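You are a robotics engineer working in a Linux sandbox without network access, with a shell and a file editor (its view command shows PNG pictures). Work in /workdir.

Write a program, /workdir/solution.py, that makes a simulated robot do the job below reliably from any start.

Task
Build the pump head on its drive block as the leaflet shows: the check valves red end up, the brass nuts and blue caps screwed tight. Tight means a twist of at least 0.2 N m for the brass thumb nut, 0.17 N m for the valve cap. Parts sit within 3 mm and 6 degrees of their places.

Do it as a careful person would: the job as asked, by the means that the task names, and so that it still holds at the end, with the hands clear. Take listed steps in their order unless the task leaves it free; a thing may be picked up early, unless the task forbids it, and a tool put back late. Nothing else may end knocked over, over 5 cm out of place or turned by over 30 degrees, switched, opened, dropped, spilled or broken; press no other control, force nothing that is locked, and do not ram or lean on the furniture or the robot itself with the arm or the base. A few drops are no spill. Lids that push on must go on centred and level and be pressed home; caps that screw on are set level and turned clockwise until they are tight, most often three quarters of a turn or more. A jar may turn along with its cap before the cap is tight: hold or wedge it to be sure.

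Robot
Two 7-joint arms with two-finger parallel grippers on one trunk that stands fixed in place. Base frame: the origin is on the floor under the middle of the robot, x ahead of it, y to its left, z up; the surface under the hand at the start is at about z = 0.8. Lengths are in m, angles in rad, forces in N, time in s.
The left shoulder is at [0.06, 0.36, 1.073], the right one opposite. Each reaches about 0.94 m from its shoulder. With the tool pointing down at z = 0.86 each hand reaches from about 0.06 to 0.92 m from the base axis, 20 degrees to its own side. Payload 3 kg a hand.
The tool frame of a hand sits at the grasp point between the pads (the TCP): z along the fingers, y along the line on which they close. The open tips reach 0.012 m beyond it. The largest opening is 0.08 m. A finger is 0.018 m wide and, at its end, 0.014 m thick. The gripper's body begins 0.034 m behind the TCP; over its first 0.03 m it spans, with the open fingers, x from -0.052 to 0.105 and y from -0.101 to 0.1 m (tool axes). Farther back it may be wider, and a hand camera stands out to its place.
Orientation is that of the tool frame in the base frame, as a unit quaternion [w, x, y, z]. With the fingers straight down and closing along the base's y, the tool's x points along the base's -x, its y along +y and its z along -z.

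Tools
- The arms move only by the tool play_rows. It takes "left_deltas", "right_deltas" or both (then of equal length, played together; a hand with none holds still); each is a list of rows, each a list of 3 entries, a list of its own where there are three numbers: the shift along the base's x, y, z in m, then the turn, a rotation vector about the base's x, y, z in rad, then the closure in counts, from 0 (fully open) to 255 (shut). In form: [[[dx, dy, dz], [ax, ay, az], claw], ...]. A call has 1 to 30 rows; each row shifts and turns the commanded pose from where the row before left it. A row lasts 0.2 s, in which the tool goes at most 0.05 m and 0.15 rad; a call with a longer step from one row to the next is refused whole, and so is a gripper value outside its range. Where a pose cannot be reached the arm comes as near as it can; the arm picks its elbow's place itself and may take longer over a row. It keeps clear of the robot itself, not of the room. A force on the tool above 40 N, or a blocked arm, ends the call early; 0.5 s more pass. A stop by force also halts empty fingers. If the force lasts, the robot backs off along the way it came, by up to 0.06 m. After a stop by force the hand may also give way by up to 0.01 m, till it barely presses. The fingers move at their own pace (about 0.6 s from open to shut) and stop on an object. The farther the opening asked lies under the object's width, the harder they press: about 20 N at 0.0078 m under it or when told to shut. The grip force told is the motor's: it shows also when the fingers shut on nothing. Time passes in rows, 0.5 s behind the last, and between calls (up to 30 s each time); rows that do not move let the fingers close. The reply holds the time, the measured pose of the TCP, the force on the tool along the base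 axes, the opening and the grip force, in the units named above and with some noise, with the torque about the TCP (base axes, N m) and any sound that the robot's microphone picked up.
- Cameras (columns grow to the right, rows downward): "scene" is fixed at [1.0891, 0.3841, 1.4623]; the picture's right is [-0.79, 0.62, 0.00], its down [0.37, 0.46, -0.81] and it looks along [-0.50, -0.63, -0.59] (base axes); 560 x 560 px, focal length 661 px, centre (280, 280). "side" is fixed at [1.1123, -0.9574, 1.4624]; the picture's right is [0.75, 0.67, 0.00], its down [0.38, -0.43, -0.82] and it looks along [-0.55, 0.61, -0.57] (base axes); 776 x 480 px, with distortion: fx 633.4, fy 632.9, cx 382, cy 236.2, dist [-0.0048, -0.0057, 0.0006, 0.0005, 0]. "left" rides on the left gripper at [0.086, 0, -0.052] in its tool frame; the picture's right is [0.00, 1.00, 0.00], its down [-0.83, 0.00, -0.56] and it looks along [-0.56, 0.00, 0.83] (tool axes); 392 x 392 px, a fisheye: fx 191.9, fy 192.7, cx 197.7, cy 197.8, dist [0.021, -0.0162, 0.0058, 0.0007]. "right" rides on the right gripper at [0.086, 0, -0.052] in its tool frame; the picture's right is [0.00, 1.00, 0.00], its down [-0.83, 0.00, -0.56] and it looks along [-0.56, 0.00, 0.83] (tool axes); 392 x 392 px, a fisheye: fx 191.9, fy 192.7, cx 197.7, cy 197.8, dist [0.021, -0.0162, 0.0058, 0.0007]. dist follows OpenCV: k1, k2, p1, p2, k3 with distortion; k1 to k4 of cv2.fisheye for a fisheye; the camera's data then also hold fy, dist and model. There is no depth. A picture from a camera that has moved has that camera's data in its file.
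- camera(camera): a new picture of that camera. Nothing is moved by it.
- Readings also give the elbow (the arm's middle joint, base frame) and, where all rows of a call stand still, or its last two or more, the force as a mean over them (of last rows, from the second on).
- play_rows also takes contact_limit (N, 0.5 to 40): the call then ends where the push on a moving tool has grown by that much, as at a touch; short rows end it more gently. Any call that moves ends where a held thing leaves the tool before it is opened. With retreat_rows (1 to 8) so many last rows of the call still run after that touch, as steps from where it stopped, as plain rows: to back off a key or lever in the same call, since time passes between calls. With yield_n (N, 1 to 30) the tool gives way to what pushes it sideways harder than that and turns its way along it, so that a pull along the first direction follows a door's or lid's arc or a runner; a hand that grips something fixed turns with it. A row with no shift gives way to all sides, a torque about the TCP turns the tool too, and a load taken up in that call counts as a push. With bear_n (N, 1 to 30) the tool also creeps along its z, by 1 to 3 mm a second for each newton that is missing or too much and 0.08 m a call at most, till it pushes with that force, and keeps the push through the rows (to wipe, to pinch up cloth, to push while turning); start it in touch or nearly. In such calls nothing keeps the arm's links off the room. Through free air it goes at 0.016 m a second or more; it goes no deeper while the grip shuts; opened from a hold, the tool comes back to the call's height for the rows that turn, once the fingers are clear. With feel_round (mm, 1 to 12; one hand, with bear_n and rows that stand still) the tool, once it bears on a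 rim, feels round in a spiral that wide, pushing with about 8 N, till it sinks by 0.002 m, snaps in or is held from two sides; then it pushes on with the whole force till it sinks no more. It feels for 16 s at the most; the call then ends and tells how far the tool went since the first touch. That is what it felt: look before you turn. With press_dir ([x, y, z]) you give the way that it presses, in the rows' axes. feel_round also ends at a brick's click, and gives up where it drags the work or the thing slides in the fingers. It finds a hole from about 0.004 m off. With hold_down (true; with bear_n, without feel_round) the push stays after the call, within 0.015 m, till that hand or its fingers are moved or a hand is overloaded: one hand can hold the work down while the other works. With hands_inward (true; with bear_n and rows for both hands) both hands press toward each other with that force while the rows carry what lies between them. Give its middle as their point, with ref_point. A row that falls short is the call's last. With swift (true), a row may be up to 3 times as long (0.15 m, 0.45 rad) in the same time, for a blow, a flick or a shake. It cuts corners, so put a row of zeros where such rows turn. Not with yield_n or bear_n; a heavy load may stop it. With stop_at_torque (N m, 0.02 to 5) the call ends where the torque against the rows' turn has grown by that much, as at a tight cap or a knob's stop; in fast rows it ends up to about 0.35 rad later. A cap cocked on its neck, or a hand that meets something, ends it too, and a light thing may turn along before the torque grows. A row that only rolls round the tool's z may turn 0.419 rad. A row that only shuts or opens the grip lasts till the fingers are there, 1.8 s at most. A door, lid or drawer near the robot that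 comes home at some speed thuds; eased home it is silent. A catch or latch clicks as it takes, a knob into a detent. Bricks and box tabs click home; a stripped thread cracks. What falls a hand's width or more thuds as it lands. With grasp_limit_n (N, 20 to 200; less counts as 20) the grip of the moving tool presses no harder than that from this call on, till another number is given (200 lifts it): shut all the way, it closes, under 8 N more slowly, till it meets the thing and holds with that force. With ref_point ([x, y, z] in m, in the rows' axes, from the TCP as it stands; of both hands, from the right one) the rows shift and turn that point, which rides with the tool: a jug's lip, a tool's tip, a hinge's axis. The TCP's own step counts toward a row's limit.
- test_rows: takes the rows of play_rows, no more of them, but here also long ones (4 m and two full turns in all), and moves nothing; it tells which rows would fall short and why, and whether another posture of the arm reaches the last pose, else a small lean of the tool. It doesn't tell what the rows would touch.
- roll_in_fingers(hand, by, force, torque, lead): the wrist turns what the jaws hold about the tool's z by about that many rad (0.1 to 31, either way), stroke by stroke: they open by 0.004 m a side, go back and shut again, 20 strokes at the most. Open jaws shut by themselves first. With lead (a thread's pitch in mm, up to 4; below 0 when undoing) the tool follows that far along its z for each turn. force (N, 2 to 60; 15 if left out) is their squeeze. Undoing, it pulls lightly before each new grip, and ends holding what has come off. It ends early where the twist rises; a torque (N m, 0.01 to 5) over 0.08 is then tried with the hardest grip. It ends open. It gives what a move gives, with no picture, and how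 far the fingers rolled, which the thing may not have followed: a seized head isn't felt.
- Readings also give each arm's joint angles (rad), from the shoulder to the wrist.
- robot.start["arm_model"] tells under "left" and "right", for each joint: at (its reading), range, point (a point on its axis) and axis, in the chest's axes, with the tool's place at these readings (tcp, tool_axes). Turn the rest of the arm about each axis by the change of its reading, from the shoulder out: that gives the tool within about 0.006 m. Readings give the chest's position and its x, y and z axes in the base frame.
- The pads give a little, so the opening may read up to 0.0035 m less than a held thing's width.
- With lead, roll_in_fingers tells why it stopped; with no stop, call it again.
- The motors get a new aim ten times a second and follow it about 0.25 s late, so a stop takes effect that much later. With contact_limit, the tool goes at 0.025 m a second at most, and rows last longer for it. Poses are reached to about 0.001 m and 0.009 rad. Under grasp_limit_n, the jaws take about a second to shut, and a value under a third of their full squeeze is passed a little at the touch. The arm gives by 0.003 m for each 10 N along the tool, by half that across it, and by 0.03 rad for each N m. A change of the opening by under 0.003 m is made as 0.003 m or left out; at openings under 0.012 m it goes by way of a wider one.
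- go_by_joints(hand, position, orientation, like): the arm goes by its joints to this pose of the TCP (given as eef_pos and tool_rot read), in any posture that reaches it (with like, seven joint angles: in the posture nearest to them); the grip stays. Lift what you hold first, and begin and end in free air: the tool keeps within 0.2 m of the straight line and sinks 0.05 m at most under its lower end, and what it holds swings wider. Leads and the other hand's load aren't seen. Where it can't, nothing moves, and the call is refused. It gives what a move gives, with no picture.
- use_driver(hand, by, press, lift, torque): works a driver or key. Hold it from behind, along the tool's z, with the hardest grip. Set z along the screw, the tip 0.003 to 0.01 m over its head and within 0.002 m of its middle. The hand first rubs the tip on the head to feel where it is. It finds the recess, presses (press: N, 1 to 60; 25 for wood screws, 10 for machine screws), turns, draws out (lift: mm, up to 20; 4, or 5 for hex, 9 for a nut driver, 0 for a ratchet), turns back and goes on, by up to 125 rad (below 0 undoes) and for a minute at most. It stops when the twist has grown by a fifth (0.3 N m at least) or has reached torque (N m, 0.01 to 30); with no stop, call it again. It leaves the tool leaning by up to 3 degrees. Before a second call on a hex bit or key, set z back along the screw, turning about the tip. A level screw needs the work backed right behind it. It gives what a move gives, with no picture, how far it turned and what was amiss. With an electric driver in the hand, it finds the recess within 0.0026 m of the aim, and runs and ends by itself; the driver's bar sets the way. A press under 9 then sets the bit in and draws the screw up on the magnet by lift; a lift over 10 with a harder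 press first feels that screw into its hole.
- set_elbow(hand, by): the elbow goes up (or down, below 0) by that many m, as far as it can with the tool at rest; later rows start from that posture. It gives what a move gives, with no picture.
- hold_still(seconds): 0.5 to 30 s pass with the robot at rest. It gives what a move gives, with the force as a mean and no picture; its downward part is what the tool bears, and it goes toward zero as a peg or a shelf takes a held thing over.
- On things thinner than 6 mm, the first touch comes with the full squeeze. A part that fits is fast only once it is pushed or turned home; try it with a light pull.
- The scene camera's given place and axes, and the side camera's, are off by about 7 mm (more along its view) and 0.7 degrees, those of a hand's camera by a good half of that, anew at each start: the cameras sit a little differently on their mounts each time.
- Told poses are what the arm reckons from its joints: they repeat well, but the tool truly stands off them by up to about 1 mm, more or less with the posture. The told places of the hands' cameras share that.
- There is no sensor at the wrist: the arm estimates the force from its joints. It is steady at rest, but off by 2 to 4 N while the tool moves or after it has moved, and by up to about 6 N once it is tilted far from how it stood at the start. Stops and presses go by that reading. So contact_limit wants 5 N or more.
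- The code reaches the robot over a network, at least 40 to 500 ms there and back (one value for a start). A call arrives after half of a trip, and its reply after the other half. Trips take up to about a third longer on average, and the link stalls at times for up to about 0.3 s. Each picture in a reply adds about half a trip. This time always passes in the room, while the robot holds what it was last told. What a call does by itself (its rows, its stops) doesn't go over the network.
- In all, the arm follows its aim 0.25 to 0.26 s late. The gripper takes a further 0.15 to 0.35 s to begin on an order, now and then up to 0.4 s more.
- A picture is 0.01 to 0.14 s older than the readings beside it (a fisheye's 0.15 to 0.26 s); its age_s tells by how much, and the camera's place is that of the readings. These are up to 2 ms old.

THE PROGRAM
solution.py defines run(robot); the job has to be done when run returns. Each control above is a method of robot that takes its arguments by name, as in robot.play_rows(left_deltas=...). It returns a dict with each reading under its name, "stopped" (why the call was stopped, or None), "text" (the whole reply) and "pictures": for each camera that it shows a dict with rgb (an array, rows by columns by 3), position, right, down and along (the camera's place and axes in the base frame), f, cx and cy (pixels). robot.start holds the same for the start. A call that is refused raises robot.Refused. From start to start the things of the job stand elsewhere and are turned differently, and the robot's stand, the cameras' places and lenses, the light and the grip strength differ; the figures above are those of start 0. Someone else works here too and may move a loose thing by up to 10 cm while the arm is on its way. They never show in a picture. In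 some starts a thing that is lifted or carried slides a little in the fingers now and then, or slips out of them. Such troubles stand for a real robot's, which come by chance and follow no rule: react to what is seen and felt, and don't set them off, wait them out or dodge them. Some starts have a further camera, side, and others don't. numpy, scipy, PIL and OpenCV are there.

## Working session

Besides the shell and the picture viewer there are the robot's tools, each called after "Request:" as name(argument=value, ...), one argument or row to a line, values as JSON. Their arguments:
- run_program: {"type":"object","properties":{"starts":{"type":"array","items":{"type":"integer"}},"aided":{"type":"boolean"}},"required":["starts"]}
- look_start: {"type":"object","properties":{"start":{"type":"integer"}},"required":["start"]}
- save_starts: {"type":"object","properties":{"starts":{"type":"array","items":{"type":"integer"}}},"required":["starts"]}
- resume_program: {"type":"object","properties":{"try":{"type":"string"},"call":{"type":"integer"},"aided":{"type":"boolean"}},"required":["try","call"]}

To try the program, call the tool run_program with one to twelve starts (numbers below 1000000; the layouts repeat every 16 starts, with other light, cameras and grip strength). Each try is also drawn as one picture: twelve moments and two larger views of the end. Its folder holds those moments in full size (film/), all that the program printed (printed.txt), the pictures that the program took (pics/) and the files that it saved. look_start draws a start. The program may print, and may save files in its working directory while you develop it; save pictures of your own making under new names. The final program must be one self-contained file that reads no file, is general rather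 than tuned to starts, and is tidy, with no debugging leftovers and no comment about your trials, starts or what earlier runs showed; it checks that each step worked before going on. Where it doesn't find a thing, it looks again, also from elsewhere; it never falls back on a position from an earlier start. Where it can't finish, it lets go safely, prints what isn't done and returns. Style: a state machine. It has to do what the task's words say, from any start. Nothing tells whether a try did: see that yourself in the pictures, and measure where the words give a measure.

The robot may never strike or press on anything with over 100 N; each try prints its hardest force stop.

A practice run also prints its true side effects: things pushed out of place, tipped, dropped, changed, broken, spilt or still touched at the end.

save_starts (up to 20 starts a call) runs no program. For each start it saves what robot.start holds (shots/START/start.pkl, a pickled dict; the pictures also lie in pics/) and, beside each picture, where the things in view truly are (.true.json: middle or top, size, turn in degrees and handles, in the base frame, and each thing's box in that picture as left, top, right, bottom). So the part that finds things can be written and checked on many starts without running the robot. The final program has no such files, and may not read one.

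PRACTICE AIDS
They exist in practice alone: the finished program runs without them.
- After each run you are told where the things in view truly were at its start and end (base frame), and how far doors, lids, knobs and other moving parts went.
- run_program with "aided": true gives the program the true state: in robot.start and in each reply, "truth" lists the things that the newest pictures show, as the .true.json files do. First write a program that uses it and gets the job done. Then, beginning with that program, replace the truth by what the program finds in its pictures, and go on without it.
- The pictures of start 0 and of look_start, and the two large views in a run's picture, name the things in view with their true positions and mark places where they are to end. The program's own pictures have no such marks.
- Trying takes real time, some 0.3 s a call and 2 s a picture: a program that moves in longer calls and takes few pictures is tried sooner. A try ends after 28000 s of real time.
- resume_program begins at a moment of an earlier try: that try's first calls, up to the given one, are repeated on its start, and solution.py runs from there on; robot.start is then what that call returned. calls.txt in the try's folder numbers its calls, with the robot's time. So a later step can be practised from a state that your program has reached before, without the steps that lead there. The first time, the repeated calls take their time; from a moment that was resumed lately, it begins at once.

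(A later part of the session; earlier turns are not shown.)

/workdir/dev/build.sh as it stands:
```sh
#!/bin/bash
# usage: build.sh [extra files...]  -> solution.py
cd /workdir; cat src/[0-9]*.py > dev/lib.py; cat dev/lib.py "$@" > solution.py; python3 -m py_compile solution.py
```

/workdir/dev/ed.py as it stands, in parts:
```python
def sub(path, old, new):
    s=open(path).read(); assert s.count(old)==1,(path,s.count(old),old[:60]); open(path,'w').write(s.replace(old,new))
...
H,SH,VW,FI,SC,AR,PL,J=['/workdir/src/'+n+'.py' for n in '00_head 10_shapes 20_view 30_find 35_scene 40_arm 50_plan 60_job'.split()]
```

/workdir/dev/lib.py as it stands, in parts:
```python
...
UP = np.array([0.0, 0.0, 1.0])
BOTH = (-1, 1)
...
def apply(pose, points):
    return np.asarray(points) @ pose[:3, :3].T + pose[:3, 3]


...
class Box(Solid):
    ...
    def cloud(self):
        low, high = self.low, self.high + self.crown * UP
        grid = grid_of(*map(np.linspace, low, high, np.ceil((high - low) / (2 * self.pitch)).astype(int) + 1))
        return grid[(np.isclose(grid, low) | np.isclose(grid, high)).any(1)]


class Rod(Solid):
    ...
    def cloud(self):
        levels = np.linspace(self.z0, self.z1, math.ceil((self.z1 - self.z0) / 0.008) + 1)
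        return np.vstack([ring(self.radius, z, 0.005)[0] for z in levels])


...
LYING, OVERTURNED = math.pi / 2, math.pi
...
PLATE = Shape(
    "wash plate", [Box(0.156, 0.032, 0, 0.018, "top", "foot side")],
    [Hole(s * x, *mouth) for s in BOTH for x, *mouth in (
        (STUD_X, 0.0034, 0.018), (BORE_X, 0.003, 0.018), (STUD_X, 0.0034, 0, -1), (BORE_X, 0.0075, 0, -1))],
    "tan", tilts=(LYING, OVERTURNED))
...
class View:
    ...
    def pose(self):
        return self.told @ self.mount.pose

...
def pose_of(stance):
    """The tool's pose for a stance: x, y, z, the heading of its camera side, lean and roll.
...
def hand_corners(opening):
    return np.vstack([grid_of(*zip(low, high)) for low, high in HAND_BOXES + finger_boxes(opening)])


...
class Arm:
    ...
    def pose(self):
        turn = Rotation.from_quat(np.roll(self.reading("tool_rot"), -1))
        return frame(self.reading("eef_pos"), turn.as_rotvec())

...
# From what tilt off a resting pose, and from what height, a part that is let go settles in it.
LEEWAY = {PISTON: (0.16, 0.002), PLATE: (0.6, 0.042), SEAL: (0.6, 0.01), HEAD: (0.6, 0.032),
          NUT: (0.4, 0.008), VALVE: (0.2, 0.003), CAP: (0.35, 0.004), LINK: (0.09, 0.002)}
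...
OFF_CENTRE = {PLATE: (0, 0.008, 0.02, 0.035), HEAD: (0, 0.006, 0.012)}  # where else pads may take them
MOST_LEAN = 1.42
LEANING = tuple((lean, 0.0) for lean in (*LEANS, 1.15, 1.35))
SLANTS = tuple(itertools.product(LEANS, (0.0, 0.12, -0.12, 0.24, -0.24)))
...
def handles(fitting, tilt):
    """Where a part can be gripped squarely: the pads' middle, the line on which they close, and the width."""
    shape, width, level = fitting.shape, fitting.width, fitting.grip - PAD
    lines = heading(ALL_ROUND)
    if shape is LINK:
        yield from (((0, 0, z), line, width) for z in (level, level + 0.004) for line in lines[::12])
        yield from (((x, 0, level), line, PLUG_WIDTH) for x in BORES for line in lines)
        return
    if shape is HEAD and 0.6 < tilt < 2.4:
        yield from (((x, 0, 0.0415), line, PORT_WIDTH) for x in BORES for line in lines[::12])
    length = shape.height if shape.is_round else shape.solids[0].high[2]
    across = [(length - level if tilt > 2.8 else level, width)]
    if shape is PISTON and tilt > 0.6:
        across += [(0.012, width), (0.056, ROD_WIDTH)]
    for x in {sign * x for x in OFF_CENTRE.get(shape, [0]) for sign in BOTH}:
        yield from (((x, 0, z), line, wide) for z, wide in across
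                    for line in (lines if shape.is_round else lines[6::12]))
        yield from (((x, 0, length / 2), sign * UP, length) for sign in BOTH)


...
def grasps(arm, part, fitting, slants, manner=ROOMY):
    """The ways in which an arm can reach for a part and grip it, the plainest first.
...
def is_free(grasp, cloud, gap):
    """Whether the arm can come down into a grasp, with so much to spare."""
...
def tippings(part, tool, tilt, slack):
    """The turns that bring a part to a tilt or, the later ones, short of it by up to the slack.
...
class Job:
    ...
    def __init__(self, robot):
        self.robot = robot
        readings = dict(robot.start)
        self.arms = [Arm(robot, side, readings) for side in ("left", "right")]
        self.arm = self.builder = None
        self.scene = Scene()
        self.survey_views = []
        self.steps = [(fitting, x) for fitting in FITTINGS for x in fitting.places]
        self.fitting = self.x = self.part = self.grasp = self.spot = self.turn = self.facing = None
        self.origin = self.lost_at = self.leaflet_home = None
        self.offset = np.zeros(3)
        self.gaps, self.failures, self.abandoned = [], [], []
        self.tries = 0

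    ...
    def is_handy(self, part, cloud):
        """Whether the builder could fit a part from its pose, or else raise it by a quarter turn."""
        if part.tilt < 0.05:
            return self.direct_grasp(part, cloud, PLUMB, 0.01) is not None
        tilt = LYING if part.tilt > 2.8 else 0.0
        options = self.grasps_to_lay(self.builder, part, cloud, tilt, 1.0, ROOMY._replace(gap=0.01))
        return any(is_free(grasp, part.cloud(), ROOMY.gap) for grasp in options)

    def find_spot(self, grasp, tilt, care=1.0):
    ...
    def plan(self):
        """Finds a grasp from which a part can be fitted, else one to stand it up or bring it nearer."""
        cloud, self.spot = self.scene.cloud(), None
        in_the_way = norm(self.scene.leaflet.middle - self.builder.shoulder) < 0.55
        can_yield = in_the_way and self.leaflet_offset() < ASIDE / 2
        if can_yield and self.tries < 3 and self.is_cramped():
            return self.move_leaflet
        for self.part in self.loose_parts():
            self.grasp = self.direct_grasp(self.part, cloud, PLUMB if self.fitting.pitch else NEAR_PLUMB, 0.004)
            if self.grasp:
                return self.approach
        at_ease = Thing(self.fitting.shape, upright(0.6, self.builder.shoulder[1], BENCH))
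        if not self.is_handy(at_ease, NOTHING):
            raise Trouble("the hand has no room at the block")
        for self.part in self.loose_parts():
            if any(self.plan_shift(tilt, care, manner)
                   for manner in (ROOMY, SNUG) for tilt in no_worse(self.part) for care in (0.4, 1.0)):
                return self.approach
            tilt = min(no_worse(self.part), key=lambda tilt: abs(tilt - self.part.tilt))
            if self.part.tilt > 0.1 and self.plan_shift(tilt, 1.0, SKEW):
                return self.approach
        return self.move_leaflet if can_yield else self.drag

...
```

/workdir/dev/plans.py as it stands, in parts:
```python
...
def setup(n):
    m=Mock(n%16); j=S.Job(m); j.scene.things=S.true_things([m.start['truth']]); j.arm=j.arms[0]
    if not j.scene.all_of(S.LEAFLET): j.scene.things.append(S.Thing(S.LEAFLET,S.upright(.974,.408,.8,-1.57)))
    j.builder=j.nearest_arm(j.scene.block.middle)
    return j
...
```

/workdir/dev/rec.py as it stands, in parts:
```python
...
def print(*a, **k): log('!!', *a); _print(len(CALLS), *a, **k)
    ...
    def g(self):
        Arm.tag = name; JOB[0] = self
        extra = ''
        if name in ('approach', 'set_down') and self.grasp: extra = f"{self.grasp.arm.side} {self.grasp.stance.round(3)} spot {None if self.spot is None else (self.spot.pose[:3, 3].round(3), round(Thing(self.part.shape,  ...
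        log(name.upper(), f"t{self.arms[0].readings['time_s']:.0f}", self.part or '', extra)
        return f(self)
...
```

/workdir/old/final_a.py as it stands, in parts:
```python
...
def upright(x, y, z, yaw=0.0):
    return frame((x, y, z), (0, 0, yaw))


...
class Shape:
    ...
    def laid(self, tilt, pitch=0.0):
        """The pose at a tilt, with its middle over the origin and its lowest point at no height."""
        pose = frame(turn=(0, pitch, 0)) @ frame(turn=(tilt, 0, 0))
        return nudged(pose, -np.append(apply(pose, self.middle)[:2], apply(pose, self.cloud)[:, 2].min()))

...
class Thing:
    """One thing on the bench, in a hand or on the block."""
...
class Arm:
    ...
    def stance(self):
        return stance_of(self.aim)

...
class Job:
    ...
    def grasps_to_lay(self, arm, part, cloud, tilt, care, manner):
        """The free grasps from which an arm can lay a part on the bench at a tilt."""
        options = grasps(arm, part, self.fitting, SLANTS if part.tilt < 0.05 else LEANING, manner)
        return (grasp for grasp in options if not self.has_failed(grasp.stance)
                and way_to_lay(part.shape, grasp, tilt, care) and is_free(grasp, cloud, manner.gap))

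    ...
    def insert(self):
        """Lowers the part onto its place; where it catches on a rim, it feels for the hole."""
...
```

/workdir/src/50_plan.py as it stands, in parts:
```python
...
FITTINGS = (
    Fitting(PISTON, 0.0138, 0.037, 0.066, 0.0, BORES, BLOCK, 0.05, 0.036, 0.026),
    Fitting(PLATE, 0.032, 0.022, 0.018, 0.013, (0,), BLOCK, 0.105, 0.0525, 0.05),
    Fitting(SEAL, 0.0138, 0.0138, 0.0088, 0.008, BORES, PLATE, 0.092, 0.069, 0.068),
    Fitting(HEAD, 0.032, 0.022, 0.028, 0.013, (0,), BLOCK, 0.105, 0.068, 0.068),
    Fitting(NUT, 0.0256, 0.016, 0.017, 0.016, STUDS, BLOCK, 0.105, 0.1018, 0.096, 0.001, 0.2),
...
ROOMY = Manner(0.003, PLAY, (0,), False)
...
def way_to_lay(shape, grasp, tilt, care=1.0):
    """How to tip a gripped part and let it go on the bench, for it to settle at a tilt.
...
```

```bash
cd /workdir; export OMP_NUM_THREADS=1; cat > /tmp/h2.py <<'E'
import sys; sys.path.insert(0,'/workdir/dev')
from plans import *
j=setup(0); j.fitting=S.FITTINGS[1]; j.x=0; sh=S.PLATE
for yaw in np.arange(4)*np.pi/4:
    t=S.Thing(sh,S.upright(0.62,j.builder.shoulder[1],.8,yaw)@sh.laid(S.LYING))
    o=list(j.grasps_to_lay(j.builder,t,S.NOTHING,0.,1.0,S.ROOMY._replace(gap=.01)))
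    print(round(yaw,1),len(o),[(round(g.width*1e3),g.stance[2:].round(3),S.way_to_lay(sh,g,0.).stance[2:].round(2)) for g in o[:2]])
E
SOL=old/final_a.py python /tmp/h2.py; python /tmp/h2.py; diff old/v36/50_plan.py src/50_plan.py
```

```text
0.0 0 []
0.8 0 []
1.6 0 []
2.4 0 []
27c27
< LEANING = tuple((lean, 0.0) for lean in LEANS)
---
> LEANING = tuple((lean, 0.0) for lean in (*LEANS, 1.15, 1.35))
80c80
<     if shape is HEAD and tilt > 0.6:
---
>     if shape is HEAD and 0.6 < tilt < 2.4:
82c82,83
<     across = [(shape.height - level if tilt > 2.8 else level, width)]
---
>     length = shape.height if shape.is_round else shape.solids[0].high[2]
>     across = [(length - level if tilt > 2.8 else level, width)]
85d85
<     length = shape.height if shape.is_round else shape.solids[0].high[2]
139a140,153
> def tippings(part, tool, tilt, slack):
>     """The turns that bring a part to a tilt or, the later ones, short of it by up to the slack.
> 
>     A long part that lies upside down can't be rolled over so near the bench; it is stood on its end.
>     """
>     hinges, whole = [unit(np.cross(UP, part.pose[:3, 2]))], tilt - part.tilt
>     if part.tilt > 2.8 and tilt == LYING:
>         if not part.shape.is_round:
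>             return [unit(np.cross(end, UP)) * math.acos(end[2]) for end in np.outer(BOTH, part.pose[:3, 0])]
>         hinges = np.outer(BOTH, tool[:3, 1])
>     angles = whole - math.copysign(1, whole) * np.linspace(0, min(slack, abs(whole)), 12)
>     return [angle * hinge for angle in angles for hinge in hinges]
> 
> 
147,149c161,162
<     hinges = [unit(np.cross(UP, part.pose[:3, 2]))]
<     if part.tilt > 2.8:
<         hinges = [sign * (tool[:3, 1] if shape.is_round else part.pose[:3, 0]) for sign in BOTH]
---
>     if part.tilt - tilt > 2.6:
>         return None
151,153c164,166
<     whole = tilt - part.tilt
<     angles = whole - math.copysign(1, whole) * np.linspace(0, min(slack, abs(whole)), 12)
<     turns = Rotation.from_rotvec([angle * hinge for angle in angles for hinge in hinges])
---
>     if part.tilt > 2.8 and tilt == LYING and not shape.is_round:
>         fall = 0.001
>     turns = Rotation.from_rotvec(tippings(part, tool, tilt, slack))Traceback (most recent call last):
  File "/tmp/h2.py", line 3, in <module>
    j=setup(0); j.fitting=S.FITTINGS[1]; j.x=0; sh=S.PLATE
  File "/workdir/dev/plans.py", line 7, in setup
    m=Mock(n%16); j=S.Job(m); j.scene.things=S.true_things([m.start['truth']]); j.arm=j.arms[0]
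                                             ^^^^^^^^^^^^^
AttributeError: module 'sol' has no attribute 'true_things'
```

```bash
cd /workdir; export OMP_NUM_THREADS=1; cat old/v36/[0-9]*.py dev/rec.py > /tmp/old_sol.py; SOL=/tmp/old_sol.py python /tmp/h2.py; cat > /tmp/h3.py <<'E'
import sys; sys.path.insert(0,'/workdir/dev')
from plans import *
j=setup(0); j.fitting=S.FITTINGS[1]; j.x=0; sh=S.PLATE
t=S.Thing(sh,S.upright(0.62,j.builder.shoulder[1],.8,0)@sh.laid(S.LYING))
gs=list(S.grasps(j.builder,t,j.fitting,S.LEANING)); print(len(gs))
S.LEEWAY[sh]=(0.6,1.)
for g in gs[:400:12]:
    w=S.way_to_lay(sh,g,0.)
    tool=S.pose_of(g.stance); turns=S.Rotation.from_rotvec(S.tippings(t,tool,0.,.6)); ups=turns.inv().apply(S.UP).T
    part=S.Thing(sh,tool@g.hold)
    lowest=(part.cloud()@ups).min(0); drops=lowest+S.SKIM-(S.apply(tool,S.hand_corners(g.opening))@ups).min(0)
    print(round(g.width*1e3),g.stance.round(3),drops.round(3)[[0,6,11]],(tool[:3,2]@ups).round(2)[[0,6,11]])
E
python /tmp/h3.py
```

```text
0.0 0 []
0.8 0 []
1.6 0 []
2.4 0 []
182
18 [ 0.62  -0.36   0.823  3.142  0.     0.   ] [0.095 0.072 0.046] [-0.   -0.32 -0.56]
18 [ 0.619 -0.36   0.823  0.     0.2    0.   ] [0.095 0.073 0.049] [-0.   -0.32 -0.55]
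18 [ 0.621 -0.36   0.823  0.    -0.2    0.   ] [0.095 0.073 0.049] [-0.   -0.32 -0.55]
18 [ 0.615 -0.36   0.822  3.142  0.48   0.   ] [0.095 0.076 0.055] [-0.   -0.29 -0.5 ]
18 [ 0.616 -0.36   0.822  3.142  0.58   0.   ] [0.095 0.078 0.057] [-0.   -0.27 -0.47]
18 [ 0.603 -0.36   0.822  3.142  0.48   0.   ] [0.095 0.076 0.055] [-0.   -0.29 -0.5 ]
18 [ 0.608 -0.36   0.822  0.     0.58   0.   ] [0.095 0.078 0.057] [-0.   -0.27 -0.47]
18 [ 0.615 -0.36   0.821  0.     0.7    0.   ] [0.095 0.079 0.06 ] [-0.   -0.25 -0.43]
18 [ 0.642 -0.36   0.823  0.    -0.35   0.   ] [0.095 0.075 0.052] [-0.   -0.3  -0.53]
18 [ 0.645 -0.36   0.821  3.142  0.7    0.   ] [0.095 0.079 0.06 ] [-0.   -0.25 -0.43]
18 [ 0.616 -0.36   0.822  0.    -0.53   0.   ] [0.095 0.077 0.056] [-0.   -0.28 -0.49]
18 [ 0.582 -0.36   0.822  0.     0.48   0.   ] [0.095 0.076 0.055] [-0.   -0.29 -0.5 ]
18 [ 0.587 -0.36   0.823  0.    -0.35   0.   ] [0.095 0.075 0.052] [-0.   -0.3  -0.53]
18 [ 0.582 -0.36   0.822  3.142 -0.48   0.   ] [0.095 0.076 0.055] [-0.   -0.29 -0.5 ]
18 [ 0.588 -0.36   0.822  0.    -0.48   0.   ] [0.095 0.076 0.055] [-0.   -0.29 -0.5 ]
18 [ 0.58 -0.36  0.82  0.    0.9   0.  ] [0.095 0.082 0.065] [-0.   -0.2  -0.35]
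```

```bash
cd /workdir; export OMP_NUM_THREADS=1; cat > /tmp/h4.py <<'E'
import sys; sys.path.insert(0,'/workdir/dev')
from plans import *
np.set_printoptions(precision=3,suppress=True,linewidth=200)
j=setup(0); j.x=0
for k in (1,3):
  j.fitting=S.FITTINGS[k]; sh=j.fitting.shape
  for yaw in np.arange(8)*np.pi/4:
    t=S.Thing(sh,S.upright(0.62,j.builder.shoulder[1],.8,yaw)@sh.laid(S.LYING,S.LYING))
    t0=time.time()
    o=list(j.grasps_to_lay(j.builder,t,S.NOTHING,0.,1.0,S.ROOMY._replace(gap=.01)))
    f=[g for g in o if S.is_free(g,t.cloud(),.003)]
    print(sh.name,t.pose[:3,2].round(1),len(o),len(f),round(time.time()-t0,2),[(round(g.width*1e3),g.stance[2:5].round(2),S.way_to_lay(sh,g,0.).stance[2:].round(2)) for g in f[:2]])
E
python /tmp/h4.py; timeout 100 python dev/bench.py 200 30 head 2>&1 | cut -c1-200
```

```text
wash plate [ 0. -1.  0.] 279 28 0.89 [(32, array([0.88, 1.57, 0.7 ]), array([ 0.85,  1.57, -0.87,  0.  ])), (32, array([0.88, 1.57, 0.8 ]), array([ 0.84,  1.57, -0.77,  0.  ]))]
wash plate [ 0.7 -0.7  0. ] 260 38 0.85 [(32, array([0.88, 2.36, 0.7 ]), array([ 0.85,  2.36, -0.87, -0.  ])), (32, array([0.88, 2.36, 0.8 ]), array([ 0.84,  2.36, -0.77, -0.  ]))]
wash plate [1. 0. 0.] 287 24 0.88 [(32, array([0.88, 3.14, 0.7 ]), array([ 0.85,  3.14, -0.87,  0.  ])), (32, array([0.88, 3.14, 0.8 ]), array([ 0.84,  3.14, -0.77,  0.  ]))]
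wash plate [0.7 0.7 0. ] 263 37 0.86 [(32, array([0.88, 3.93, 0.7 ]), array([ 0.85, -2.36, -0.87,  0.  ])), (32, array([0.88, 3.93, 0.8 ]), array([ 0.84, -2.36, -0.77, -0.  ]))]
wash plate [-0.  1.  0.] 260 27 0.86 [(32, array([ 0.88, -1.57,  0.7 ]), array([ 0.85, -1.57, -0.87,  0.  ])), (32, array([ 0.88, -1.57,  0.8 ]), array([ 0.84, -1.57, -0.77,  0.  ]))]
wash plate [-0.7  0.7  0. ] 260 38 0.9 [(32, array([ 0.88, -0.79,  0.7 ]), array([ 0.85, -0.79, -0.87,  0.  ])), (32, array([ 0.88, -0.79,  0.8 ]), array([ 0.84, -0.79, -0.77,  0.  ]))]
wash plate [-1.  0.  0.] 252 12 0.82 [(32, array([0.92, 0.  , 0.58]), array([ 0.86,  0.  , -0.94,  0.  ])), (18, array([0.88, 4.71, 1.15]), array([ 0.89, -0.5 ,  0.54, -1.3 ]))]
wash plate [-0.7 -0.7  0. ] 284 38 0.92 [(32, array([0.88, 0.79, 0.7 ]), array([ 0.85,  0.79, -0.87,  0.  ])), (32, array([0.88, 0.79, 0.8 ]), array([ 0.84,  0.79, -0.77,  0.  ]))]
pump head [ 0. -1.  0.] 200 9 0.66 [(32, array([0.89, 1.57, 0.9 ]), array([ 0.83,  1.57, -0.67,  0.  ])), (32, array([0.89, 1.57, 0.9 ]), array([ 0.83,  1.57, -0.67,  0.  ]))]
pump head [ 0.7 -0.7  0. ] 185 9 0.63 [(32, array([0.89, 2.36, 0.9 ]), array([ 0.83,  2.36, -0.67,  0.  ])), (32, array([0.89, 2.36, 0.9 ]), array([ 0.83,  2.36, -0.67,  0.  ]))]
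pump head [1. 0. 0.] 204 2 0.66 [(32, array([0.89, 3.14, 0.9 ]), array([ 0.83,  3.14, -0.67,  0.  ])), (32, array([0.89, 3.14, 0.9 ]), array([ 0.83,  3.14, -0.67,  0.  ]))]
pump head [0.7 0.7 0. ] 189 9 0.62 [(32, array([0.89, 3.93, 0.9 ]), array([ 0.83, -2.36, -0.67, -0.  ])), (32, array([0.89, 3.93, 0.9 ]), array([ 0.83, -2.36, -0.67, -0.  ]))]
pump head [-0.  1.  0.] 187 9 0.62 [(32, array([ 0.89, -1.57,  0.9 ]), array([ 0.83, -1.57, -0.67,  0.  ])), (32, array([ 0.89, -1.57,  0.9 ]), array([ 0.83, -1.57, -0.67,  0.  ]))]
pump head [-0.7  0.7  0. ] 187 9 0.62 [(32, array([ 0.89, -0.79,  0.9 ]), array([ 0.83, -0.79, -0.67,  0.  ])), (32, array([ 0.89, -0.79,  0.9 ]), array([ 0.83, -0.79, -0.67,  0.  ]))]
pump head [-1.  0.  0.] 180 0 0.61 []
pump head [-0.7 -0.7  0. ] 203 9 0.71 [(32, array([0.89, 0.79, 0.9 ]), array([ 0.83,  0.79, -0.67,  0.  ])), (32, array([0.89, 0.79, 0.9 ]), array([ 0.83,  0.79, -0.67,  0.  ]))]
OK  200 L8 head t1.6 z0 at[ 0.763 -0.277] blk[ 0.019 -0.207] gap74 0s r:w16,l0.48>-0.94,r0.0,t0.0
OK  201 L9 head t1.6 z0 at[ 0.675 -0.477] blk[0.243 0.077] gap43 0s r:w16,l-0.20>1.37,r-0.0,t0.0
OK  202 L10 head t0.0 z0 at[ 0.649 -0.403] blk[0.024 0.202] gap60 0s
OK  203 L11 head t0.0 z0 at[ 0.934 -0.127] blk[ 0.388 -0.044] gap53 5s LEAFLET r:w32,l-0.58>-0.58,r-0.0,t0.0
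OK  204 L12 head t0.0 z0 at[ 0.609 -0.412] blk[ 0.194 -0.166] gap19 0s
OK  205 L13 head t1.6 z0 at[ 0.667 -0.023] blk[-0.011 -0.092] gap12 3s r:w16,l0.00>1.42,r-0.0,t0.0
OK  206 L14 head t0.0 z0 at[ 0.612 -0.458] blk[-0.189  0.123] gap21 0s
OK  207 L15 head t1.6 z0 at[ 0.614 -0.307] blk[-0.189 -0.016] gap27 2s r:w16,l-0.20>1.37,r0.0,t0.0
OK  208 L0 head t0.0 z0 at[ 0.64  -0.457] blk[-0.179 -0.008] gap4 0s
OK  209 L1 head t1.6 z0 at[ 0.616 -0.506] blk[ 0.172 -0.126] gap31 1s r:w16,l-0.20>1.37,r-0.0,t0.0
OK  210 L2 head t1.6 z0 at[ 0.593 -0.649] blk[-0.344  0.063] gap21 0s r:w16,l0.48>-0.94,r0.0,t0.0
OK  211 L3 head t1.6 z0 at[ 0.639 -0.376] blk[-0.17   0.069] gap5 0s r:w16,l-0.20>1.37,r0.0,t0.0
OK  212 L4 head t1.6 z0 at[ 0.643 -0.475] blk[0.212 0.092] gap74 0s r:w16,l-0.20>1.37,r-0.0,t0.0
OK  213 L5 head t3.1 z0 at[ 0.583 -0.356] blk[-0.226  0.087] gap27 17s r:w32,l0.35>-1.22,r0.0,t1.6 r:w32,l0.90>-0.67,r0.0,t0.0
OK  214 L6 head t3.1 z0 at[0.62 0.36] blk[-0.229 -0.104] gap98 1s l:w32,l-0.20>1.37,r-0.0,t1.6 l:w32,l0.90>-0.67,r0.0,t0.0
OK  215 L7 head t0.0 z0 at[ 0.665 -0.381] blk[0.092 0.112] gap40 1s r:w32,l-0.20>-0.20,r-0.0,t0.0
OK  216 L8 head t0.0 z0 at[ 0.864 -0.188] blk[ 0.151 -0.235] gap112 1s r:w32,l-0.35>-0.35,r0.0,t0.0
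OK  217 L9 head t1.6 z0 at[ 0.692 -0.463] blk[0.223 0.085] gap21 0s r:w16,l-0.20>1.37,r0.0,t0.0
OK  218 L10 head t1.6 z0 at[ 0.7   -0.445] blk[-0.029  0.241] gap32 0s r:w16,l-0.20>1.37,r0.0,t0.0
```

```bash
cd /workdir; export OMP_NUM_THREADS=1; cat dev/ed.py; cat > /tmp/e.py <<'E'
import sys; sys.path.insert(0,'/workdir/dev'); from ed import *
sub(PL,"PLATE: (0.6, 0.042)","PLATE: (0.9, 0.01)")
sub(PL,"""        yield from (((x, 0, length / 2), sign * UP, length) for sign in BOTH)
""","""        yield from (((x, y, length / 2), sign * UP, length)
                    for y in (PLATE_EDGES if shape is PLATE else [0]) for sign in BOTH)
""")
sub(PL,"MOST_LEAN = 1.42\n","PLATE_EDGES = (-0.011, 0.011)  # held by its upper edge, a plate on its side can be tipped over\nMOST_LEAN = 1.42\n")
sub(PL,"""    angles = whole - math.copysign(1, whole) * np.linspace(0, min(slack, abs(whole)), 12)
""","""    angles = whole - math.copysign(1, whole) * np.linspace(0, 0 if part.is_on_end else min(slack, abs(whole)), 12)
""")
sub(J,"""        tilt = LYING if part.tilt > 2.8 else 0.0
        options = self.grasps_to_lay(self.builder, part, cloud, tilt, 1.0, ROOMY._replace(gap=0.01))
        return any(is_free(grasp, part.cloud(), ROOMY.gap) for grasp in options)
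""","""        tilt, key = LYING if part.tilt > 2.8 else 0.0, tuple(part.pose.round(3).flat)
        if key not in self.handy:
            options = self.grasps_to_lay(self.builder, part, cloud, tilt, 1.0, ROOMY._replace(gap=0.01))
            self.handy[key] = any(is_free(grasp, part.cloud(), ROOMY.gap) for grasp in options)
        return self.handy[key]
""")
sub(J,"""        self.gaps, self.failures, self.abandoned = [], [], []
""","""        self.gaps, self.failures, self.abandoned, self.handy = [], [], [], {}
""")
sub(J,"cloud, self.spot = self.scene.cloud(), None\n","cloud, self.spot, self.handy = self.scene.cloud(), None, {}\n")
E
python /tmp/e.py; dev/build.sh dev/rec.py; python /tmp/h2.py; python /tmp/h4.py | cut -c1-220; (timeout 400 python dev/bench.py 100 20 plate > /tmp/b1.txt 2>&1 &); timeout 400 python dev/bench.py 219 12 head 2>&1 | cut -c1-200; cut -c1-220 /tmp/b1.txt
```

```text
def sub(path, old, new):
    s=open(path).read(); assert s.count(old)==1,(path,s.count(old),old[:60]); open(path,'w').write(s.replace(old,new))
def between(path, start, end, new):
    s=open(path).read(); a=s.index(start); b=s.index(end,a) if end else len(s); open(path,'w').write(s[:a]+new+s[b:])
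H,SH,VW,FI,SC,AR,PL,J=['/workdir/src/'+n+'.py' for n in '00_head 10_shapes 20_view 30_find 35_scene 40_arm 50_plan 60_job'.split()]
0.0 14 [(18, array([0.834, 3.142, 0.   , 0.   ]), array([ 0.84, -3.14, -0.  ,  0.67])), (18, array([0.834, 3.142, 0.   , 0.   ]), array([ 0.84, -3.14, -0.  ,  0.67]))]
0.8 7 [(18, array([0.834, 3.927, 0.   , 0.   ]), array([ 0.84, -2.36, -0.  ,  0.67])), (18, array([0.834, 3.927, 0.   , 0.   ]), array([ 0.84, -2.36, -0.  ,  0.67]))]
1.6 14 [(18, array([0.834, 4.712, 0.   , 0.   ]), array([ 0.84, -1.57, -0.  ,  0.67])), (18, array([0.834, 4.712, 0.   , 0.   ]), array([ 0.84, -1.57, -0.  ,  0.67]))]
2.4 14 [(18, array([ 0.834, -0.785,  0.   ,  0.   ]), array([ 0.84, -0.79, -0.  ,  0.67])), (18, array([0.834, 2.356, 0.   , 0.   ]), array([ 0.84,  2.36, -0.  , -0.67]))]
wash plate [ 0. -1.  0.] 35 15 0.24 [(32, array([0.88, 1.57, 1.15]), array([ 0.82,  1.57, -0.42,  0.  ])), (32, array([ 0.92, -1.57, -0.58]), array([ 0.82, -1.57,  0.99,  0.  ]))]
wash plate [ 0.7 -0.7  0. ] 35 15 0.24 [(32, array([0.88, 2.36, 1.15]), array([ 0.82,  2.36, -0.42,  0.  ])), (32, array([0.89, 2.36, 1.15]), array([ 0.82,  2.36, -0.42,  0.  ]))]
wash plate [1. 0. 0.] 21 1 0.19 [(32, array([ 0.92,  0.  , -0.58]), array([0.82, 0.  , 0.99, 0.  ]))]
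wash plate [0.7 0.7 0. ] 14 14 0.19 [(32, array([0.88, 3.93, 1.15]), array([ 0.82, -2.36, -0.42,  0.  ])), (32, array([0.89, 3.93, 1.15]), array([ 0.82, -2.36, -0.42,  0.  ]))]
wash plate [-0.  1.  0.] 16 14 0.2 [(32, array([ 0.88, -1.57,  1.15]), array([ 0.82, -1.57, -0.42,  0.  ])), (32, array([ 0.89, -1.57,  1.15]), array([ 0.82, -1.57, -0.42,  0.  ]))]
wash plate [-0.7  0.7  0. ] 35 15 0.23 [(32, array([ 0.88, -0.79,  1.15]), array([ 0.82, -0.79, -0.42,  0.  ])), (32, array([ 0.89, -0.79,  1.15]), array([ 0.82, -0.79, -0.42,  0.  ]))]
wash plate [-1.  0.  0.] 13 1 0.17 [(32, array([ 0.92,  3.14, -0.58]), array([0.82, 3.14, 0.99, 0.  ]))]
wash plate [-0.7 -0.7  0. ] 35 15 0.23 [(32, array([ 0.92,  3.93, -0.58]), array([ 0.82, -2.36,  0.99, -0.  ])), (32, array([0.88, 0.79, 1.15]), array([ 0.82,  0.79, -0.42,  0.  ]))]
pump head [ 0. -1.  0.] 45 9 0.19 [(32, array([0.89, 1.57, 0.9 ]), array([ 0.83,  1.57, -0.67,  0.  ])), (32, array([0.89, 1.57, 0.9 ]), array([ 0.83,  1.57, -0.67,  0.  ]))]
pump head [ 0.7 -0.7  0. ] 45 9 0.19 [(32, array([0.89, 2.36, 0.9 ]), array([ 0.83,  2.36, -0.67,  0.  ])), (32, array([0.89, 2.36, 0.9 ]), array([ 0.83,  2.36, -0.67,  0.  ]))]
pump head [1. 0. 0.] 35 2 0.15 [(32, array([0.89, 3.14, 0.9 ]), array([ 0.83,  3.14, -0.67,  0.  ])), (32, array([0.89, 3.14, 0.9 ]), array([ 0.83,  3.14, -0.67,  0.  ]))]
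pump head [0.7 0.7 0. ] 20 9 0.14 [(32, array([0.89, 3.93, 0.9 ]), array([ 0.83, -2.36, -0.67, -0.  ])), (32, array([0.89, 3.93, 0.9 ]), array([ 0.83, -2.36, -0.67, -0.  ]))]
pump head [-0.  1.  0.] 32 9 0.16 [(32, array([ 0.89, -1.57,  0.9 ]), array([ 0.83, -1.57, -0.67,  0.  ])), (32, array([ 0.89, -1.57,  0.9 ]), array([ 0.83, -1.57, -0.67,  0.  ]))]
pump head [-0.7  0.7  0. ] 45 9 0.19 [(32, array([ 0.89, -0.79,  0.9 ]), array([ 0.83, -0.79, -0.67,  0.  ])), (32, array([ 0.89, -0.79,  0.9 ]), array([ 0.83, -0.79, -0.67,  0.  ]))]
pump head [-1.  0.  0.] 20 0 0.12 []
pump head [-0.7 -0.7  0. ] 45 9 0.19 [(32, array([0.89, 0.79, 0.9 ]), array([ 0.83,  0.79, -0.67,  0.  ])), (32, array([0.89, 0.79, 0.9 ]), array([ 0.83,  0.79, -0.67,  0.  ]))]
BAD 219 L11 head t3.1 z0 at[ 0.792 -0.118] blk[ 0.246 -0.025] gap14 80s r:w32,l0.00>-0.00,r0.0,t3.1 r:w32,l0.00>-0.00,r0.0,t3.1 r:w32,l0.00>-0.00,r0.0,t3.1 r:w32,l0.00>-0.00,r0.0,t3.1 r:w32,l0.00>-0.0
OK  220 L12 head t0.0 z0 at[ 0.649 -0.328] blk[ 0.135 -0.094] gap6 0s
OK  221 L13 head t0.0 z0 at[ 0.629 -0.254] blk[-0.124  0.113] gap8 0s
OK  222 L14 head t1.6 z0 at[ 0.68  -0.392] blk[-0.143  0.041] gap5 1s r:w28,l0.20>0.20,r0.0,t1.6 r:w16,l0.48>-0.94,r0.0,t0.0
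OK  223 L15 head t0.0 z0 at[ 0.603 -0.306] blk[-0.199 -0.02 ] gap9 0s
BAD 224 L0 head t3.1 z15 at[ 0.674 -0.364] blk[-0.089 -0.049] gap7 7s LEAFLET STUCK
OK  225 L1 head t0.0 z0 at[ 0.622 -0.509] blk[ 0.178 -0.122] gap17 0s
OK  226 L2 head t1.6 z0 at[ 0.591 -0.558] blk[-0.253  0.067] gap17 0s r:w16,l0.48>-0.94,r-0.0,t0.0
OK  227 L3 head t1.6 z0 at[ 0.635 -0.437] blk[-0.227  0.093] gap54 0s r:w16,l-0.20>1.37,r0.0,t0.0
OK  228 L4 head t3.1 z15 at[ 0.604 -0.342] blk[0.08 0.05] gap7 15s r:w32,l0.58>-0.99,r0.0,t1.6 r:w32,l0.90>-0.67,r0.0,t0.0
OK  229 L5 head t3.1 z0 at[ 0.698 -0.31 ] blk[-0.18  -0.028] gap22 6s r:w32,l-0.20>1.37,r0.0,t1.6 r:w32,l0.90>-0.67,r0.0,t0.0
OK  230 L6 head t0.0 z0 at[0.589 0.325] blk[-0.194 -0.135] gap43 0s
[(('head', False), 2), (('head', True), 10)]
OK  100 L4 plate t3.1 z0 at[ 0.844 -0.325] blk[0.059 0.29 ] gap100 8s r:w32,l-0.20>1.37,r-0.0,t1.6 r:w32,l-0.58>0.99,r0.0,t0.0
OK  101 L5 plate t0.0 z0 at[ 0.744 -0.339] blk[-0.209 -0.074] gap53 0s
OK  102 L6 plate t3.1 z0 at[0.742 0.311] blk[-0.18   0.018] gap52 1s l:w32,l0.20>-1.37,r0.0,t1.6 l:w32,l1.15>-0.42,r0.0,t0.0
BAD 103 L7 plate t0.0 z0 at[ 0.73  -0.463] blk[0.048 0.207] gap12 17s LEAFLET STUCK
OK  104 L8 plate t0.0 z0 at[ 0.672 -0.232] blk[ 0.    -0.108] gap29 1s r:w32,l0.00>-0.00,r-0.0,t0.0
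OK  105 L9 plate t3.1 z0 at[ 0.612 -0.416] blk[ 0.216 -0.008] gap6 1s r:w32,l-0.20>1.37,r-0.0,t1.6 r:w32,l-0.58>0.99,r0.0,t0.0
OK  106 L10 plate t0.0 z0 at[ 0.812 -0.426] blk[-0.139  0.214] gap64 0s
OK  107 L11 plate t1.6 z0 at[ 0.64 -0.18] blk[ 0.091 -0.076] gap9 2s r:w18,l0.48>0.48,r0.0,t1.6 r:w18,l0.00>-0.00,r-0.7,t0.0
OK  108 L12 plate t0.0 z0 at[ 0.75  -0.275] blk[0.129 0.02 ] gap4 5s r:w32,l0.58>0.58,r0.0,t0.0
OK  109 L13 plate t3.1 z0 at[ 0.675 -0.212] blk[-0.134  0.052] gap9 2s r:w32,l0.35>-1.22,r0.0,t1.6 r:w32,l1.15>-0.42,r0.0,t0.0
OK  110 L14 plate t3.1 z0 at[ 0.768 -0.388] blk[-0.162 -0.045] gap6 9s r:w32,l0.20>-1.37,r0.0,t1.6 r:w32,l1.15>-0.42,r0.0,t0.0
OK  111 L15 plate t3.1 z0 at[ 0.612 -0.551] blk[-0.084 -0.237] gap67 3s r:w32,l-0.20>1.37,r-0.0,t1.6 r:w32,l-0.58>0.99,r0.0,t0.0
OK  112 L0 plate t1.6 z0 at[ 0.797 -0.438] blk[-0.171 -0.166] gap49 1s r:w18,l0.00>-0.00,r-0.7,t0.0
BAD 113 L1 plate t1.6 z15 at[ 0.704 -0.277] blk[-0.004  0.044] gap8 9s LEAFLET STUCK
OK  114 L2 plate t1.6 z0 at[ 0.895 -0.418] blk[-0.108 -0.235] gap67 4s LEAFLET r:w18,l0.48>0.48,r0.0,t1.6 r:w18,l0.00>0.00,r-0.7,t0.0
OK  115 L3 plate t0.0 z0 at[ 0.87  -0.358] blk[-0.224 -0.156] gap37 1s r:w32,l0.35>0.35,r0.0,t0.0
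OK  116 L4 plate t1.6 z0 at[ 0.772 -0.271] blk[0.006 0.217] gap62 0s r:w18,l0.00>0.00,r0.7,t0.0
OK  117 L5 plate t3.1 z0 at[ 0.785 -0.332] blk[-0.202 -0.115] gap81 2s r:w32,l-0.20>1.37,r0.0,t1.6 r:w32,l-0.58>0.99,r0.0,t0.0
OK  118 L6 plate t0.0 z0 at[0.741 0.406] blk[-0.275  0.017] gap19 0s
OK  119 L7 plate t0.0 z0 at[ 0.669 -0.622] blk[0.146 0.347] gap55 0s
[(('plate', False), 2), (('plate', True), 18)]
```

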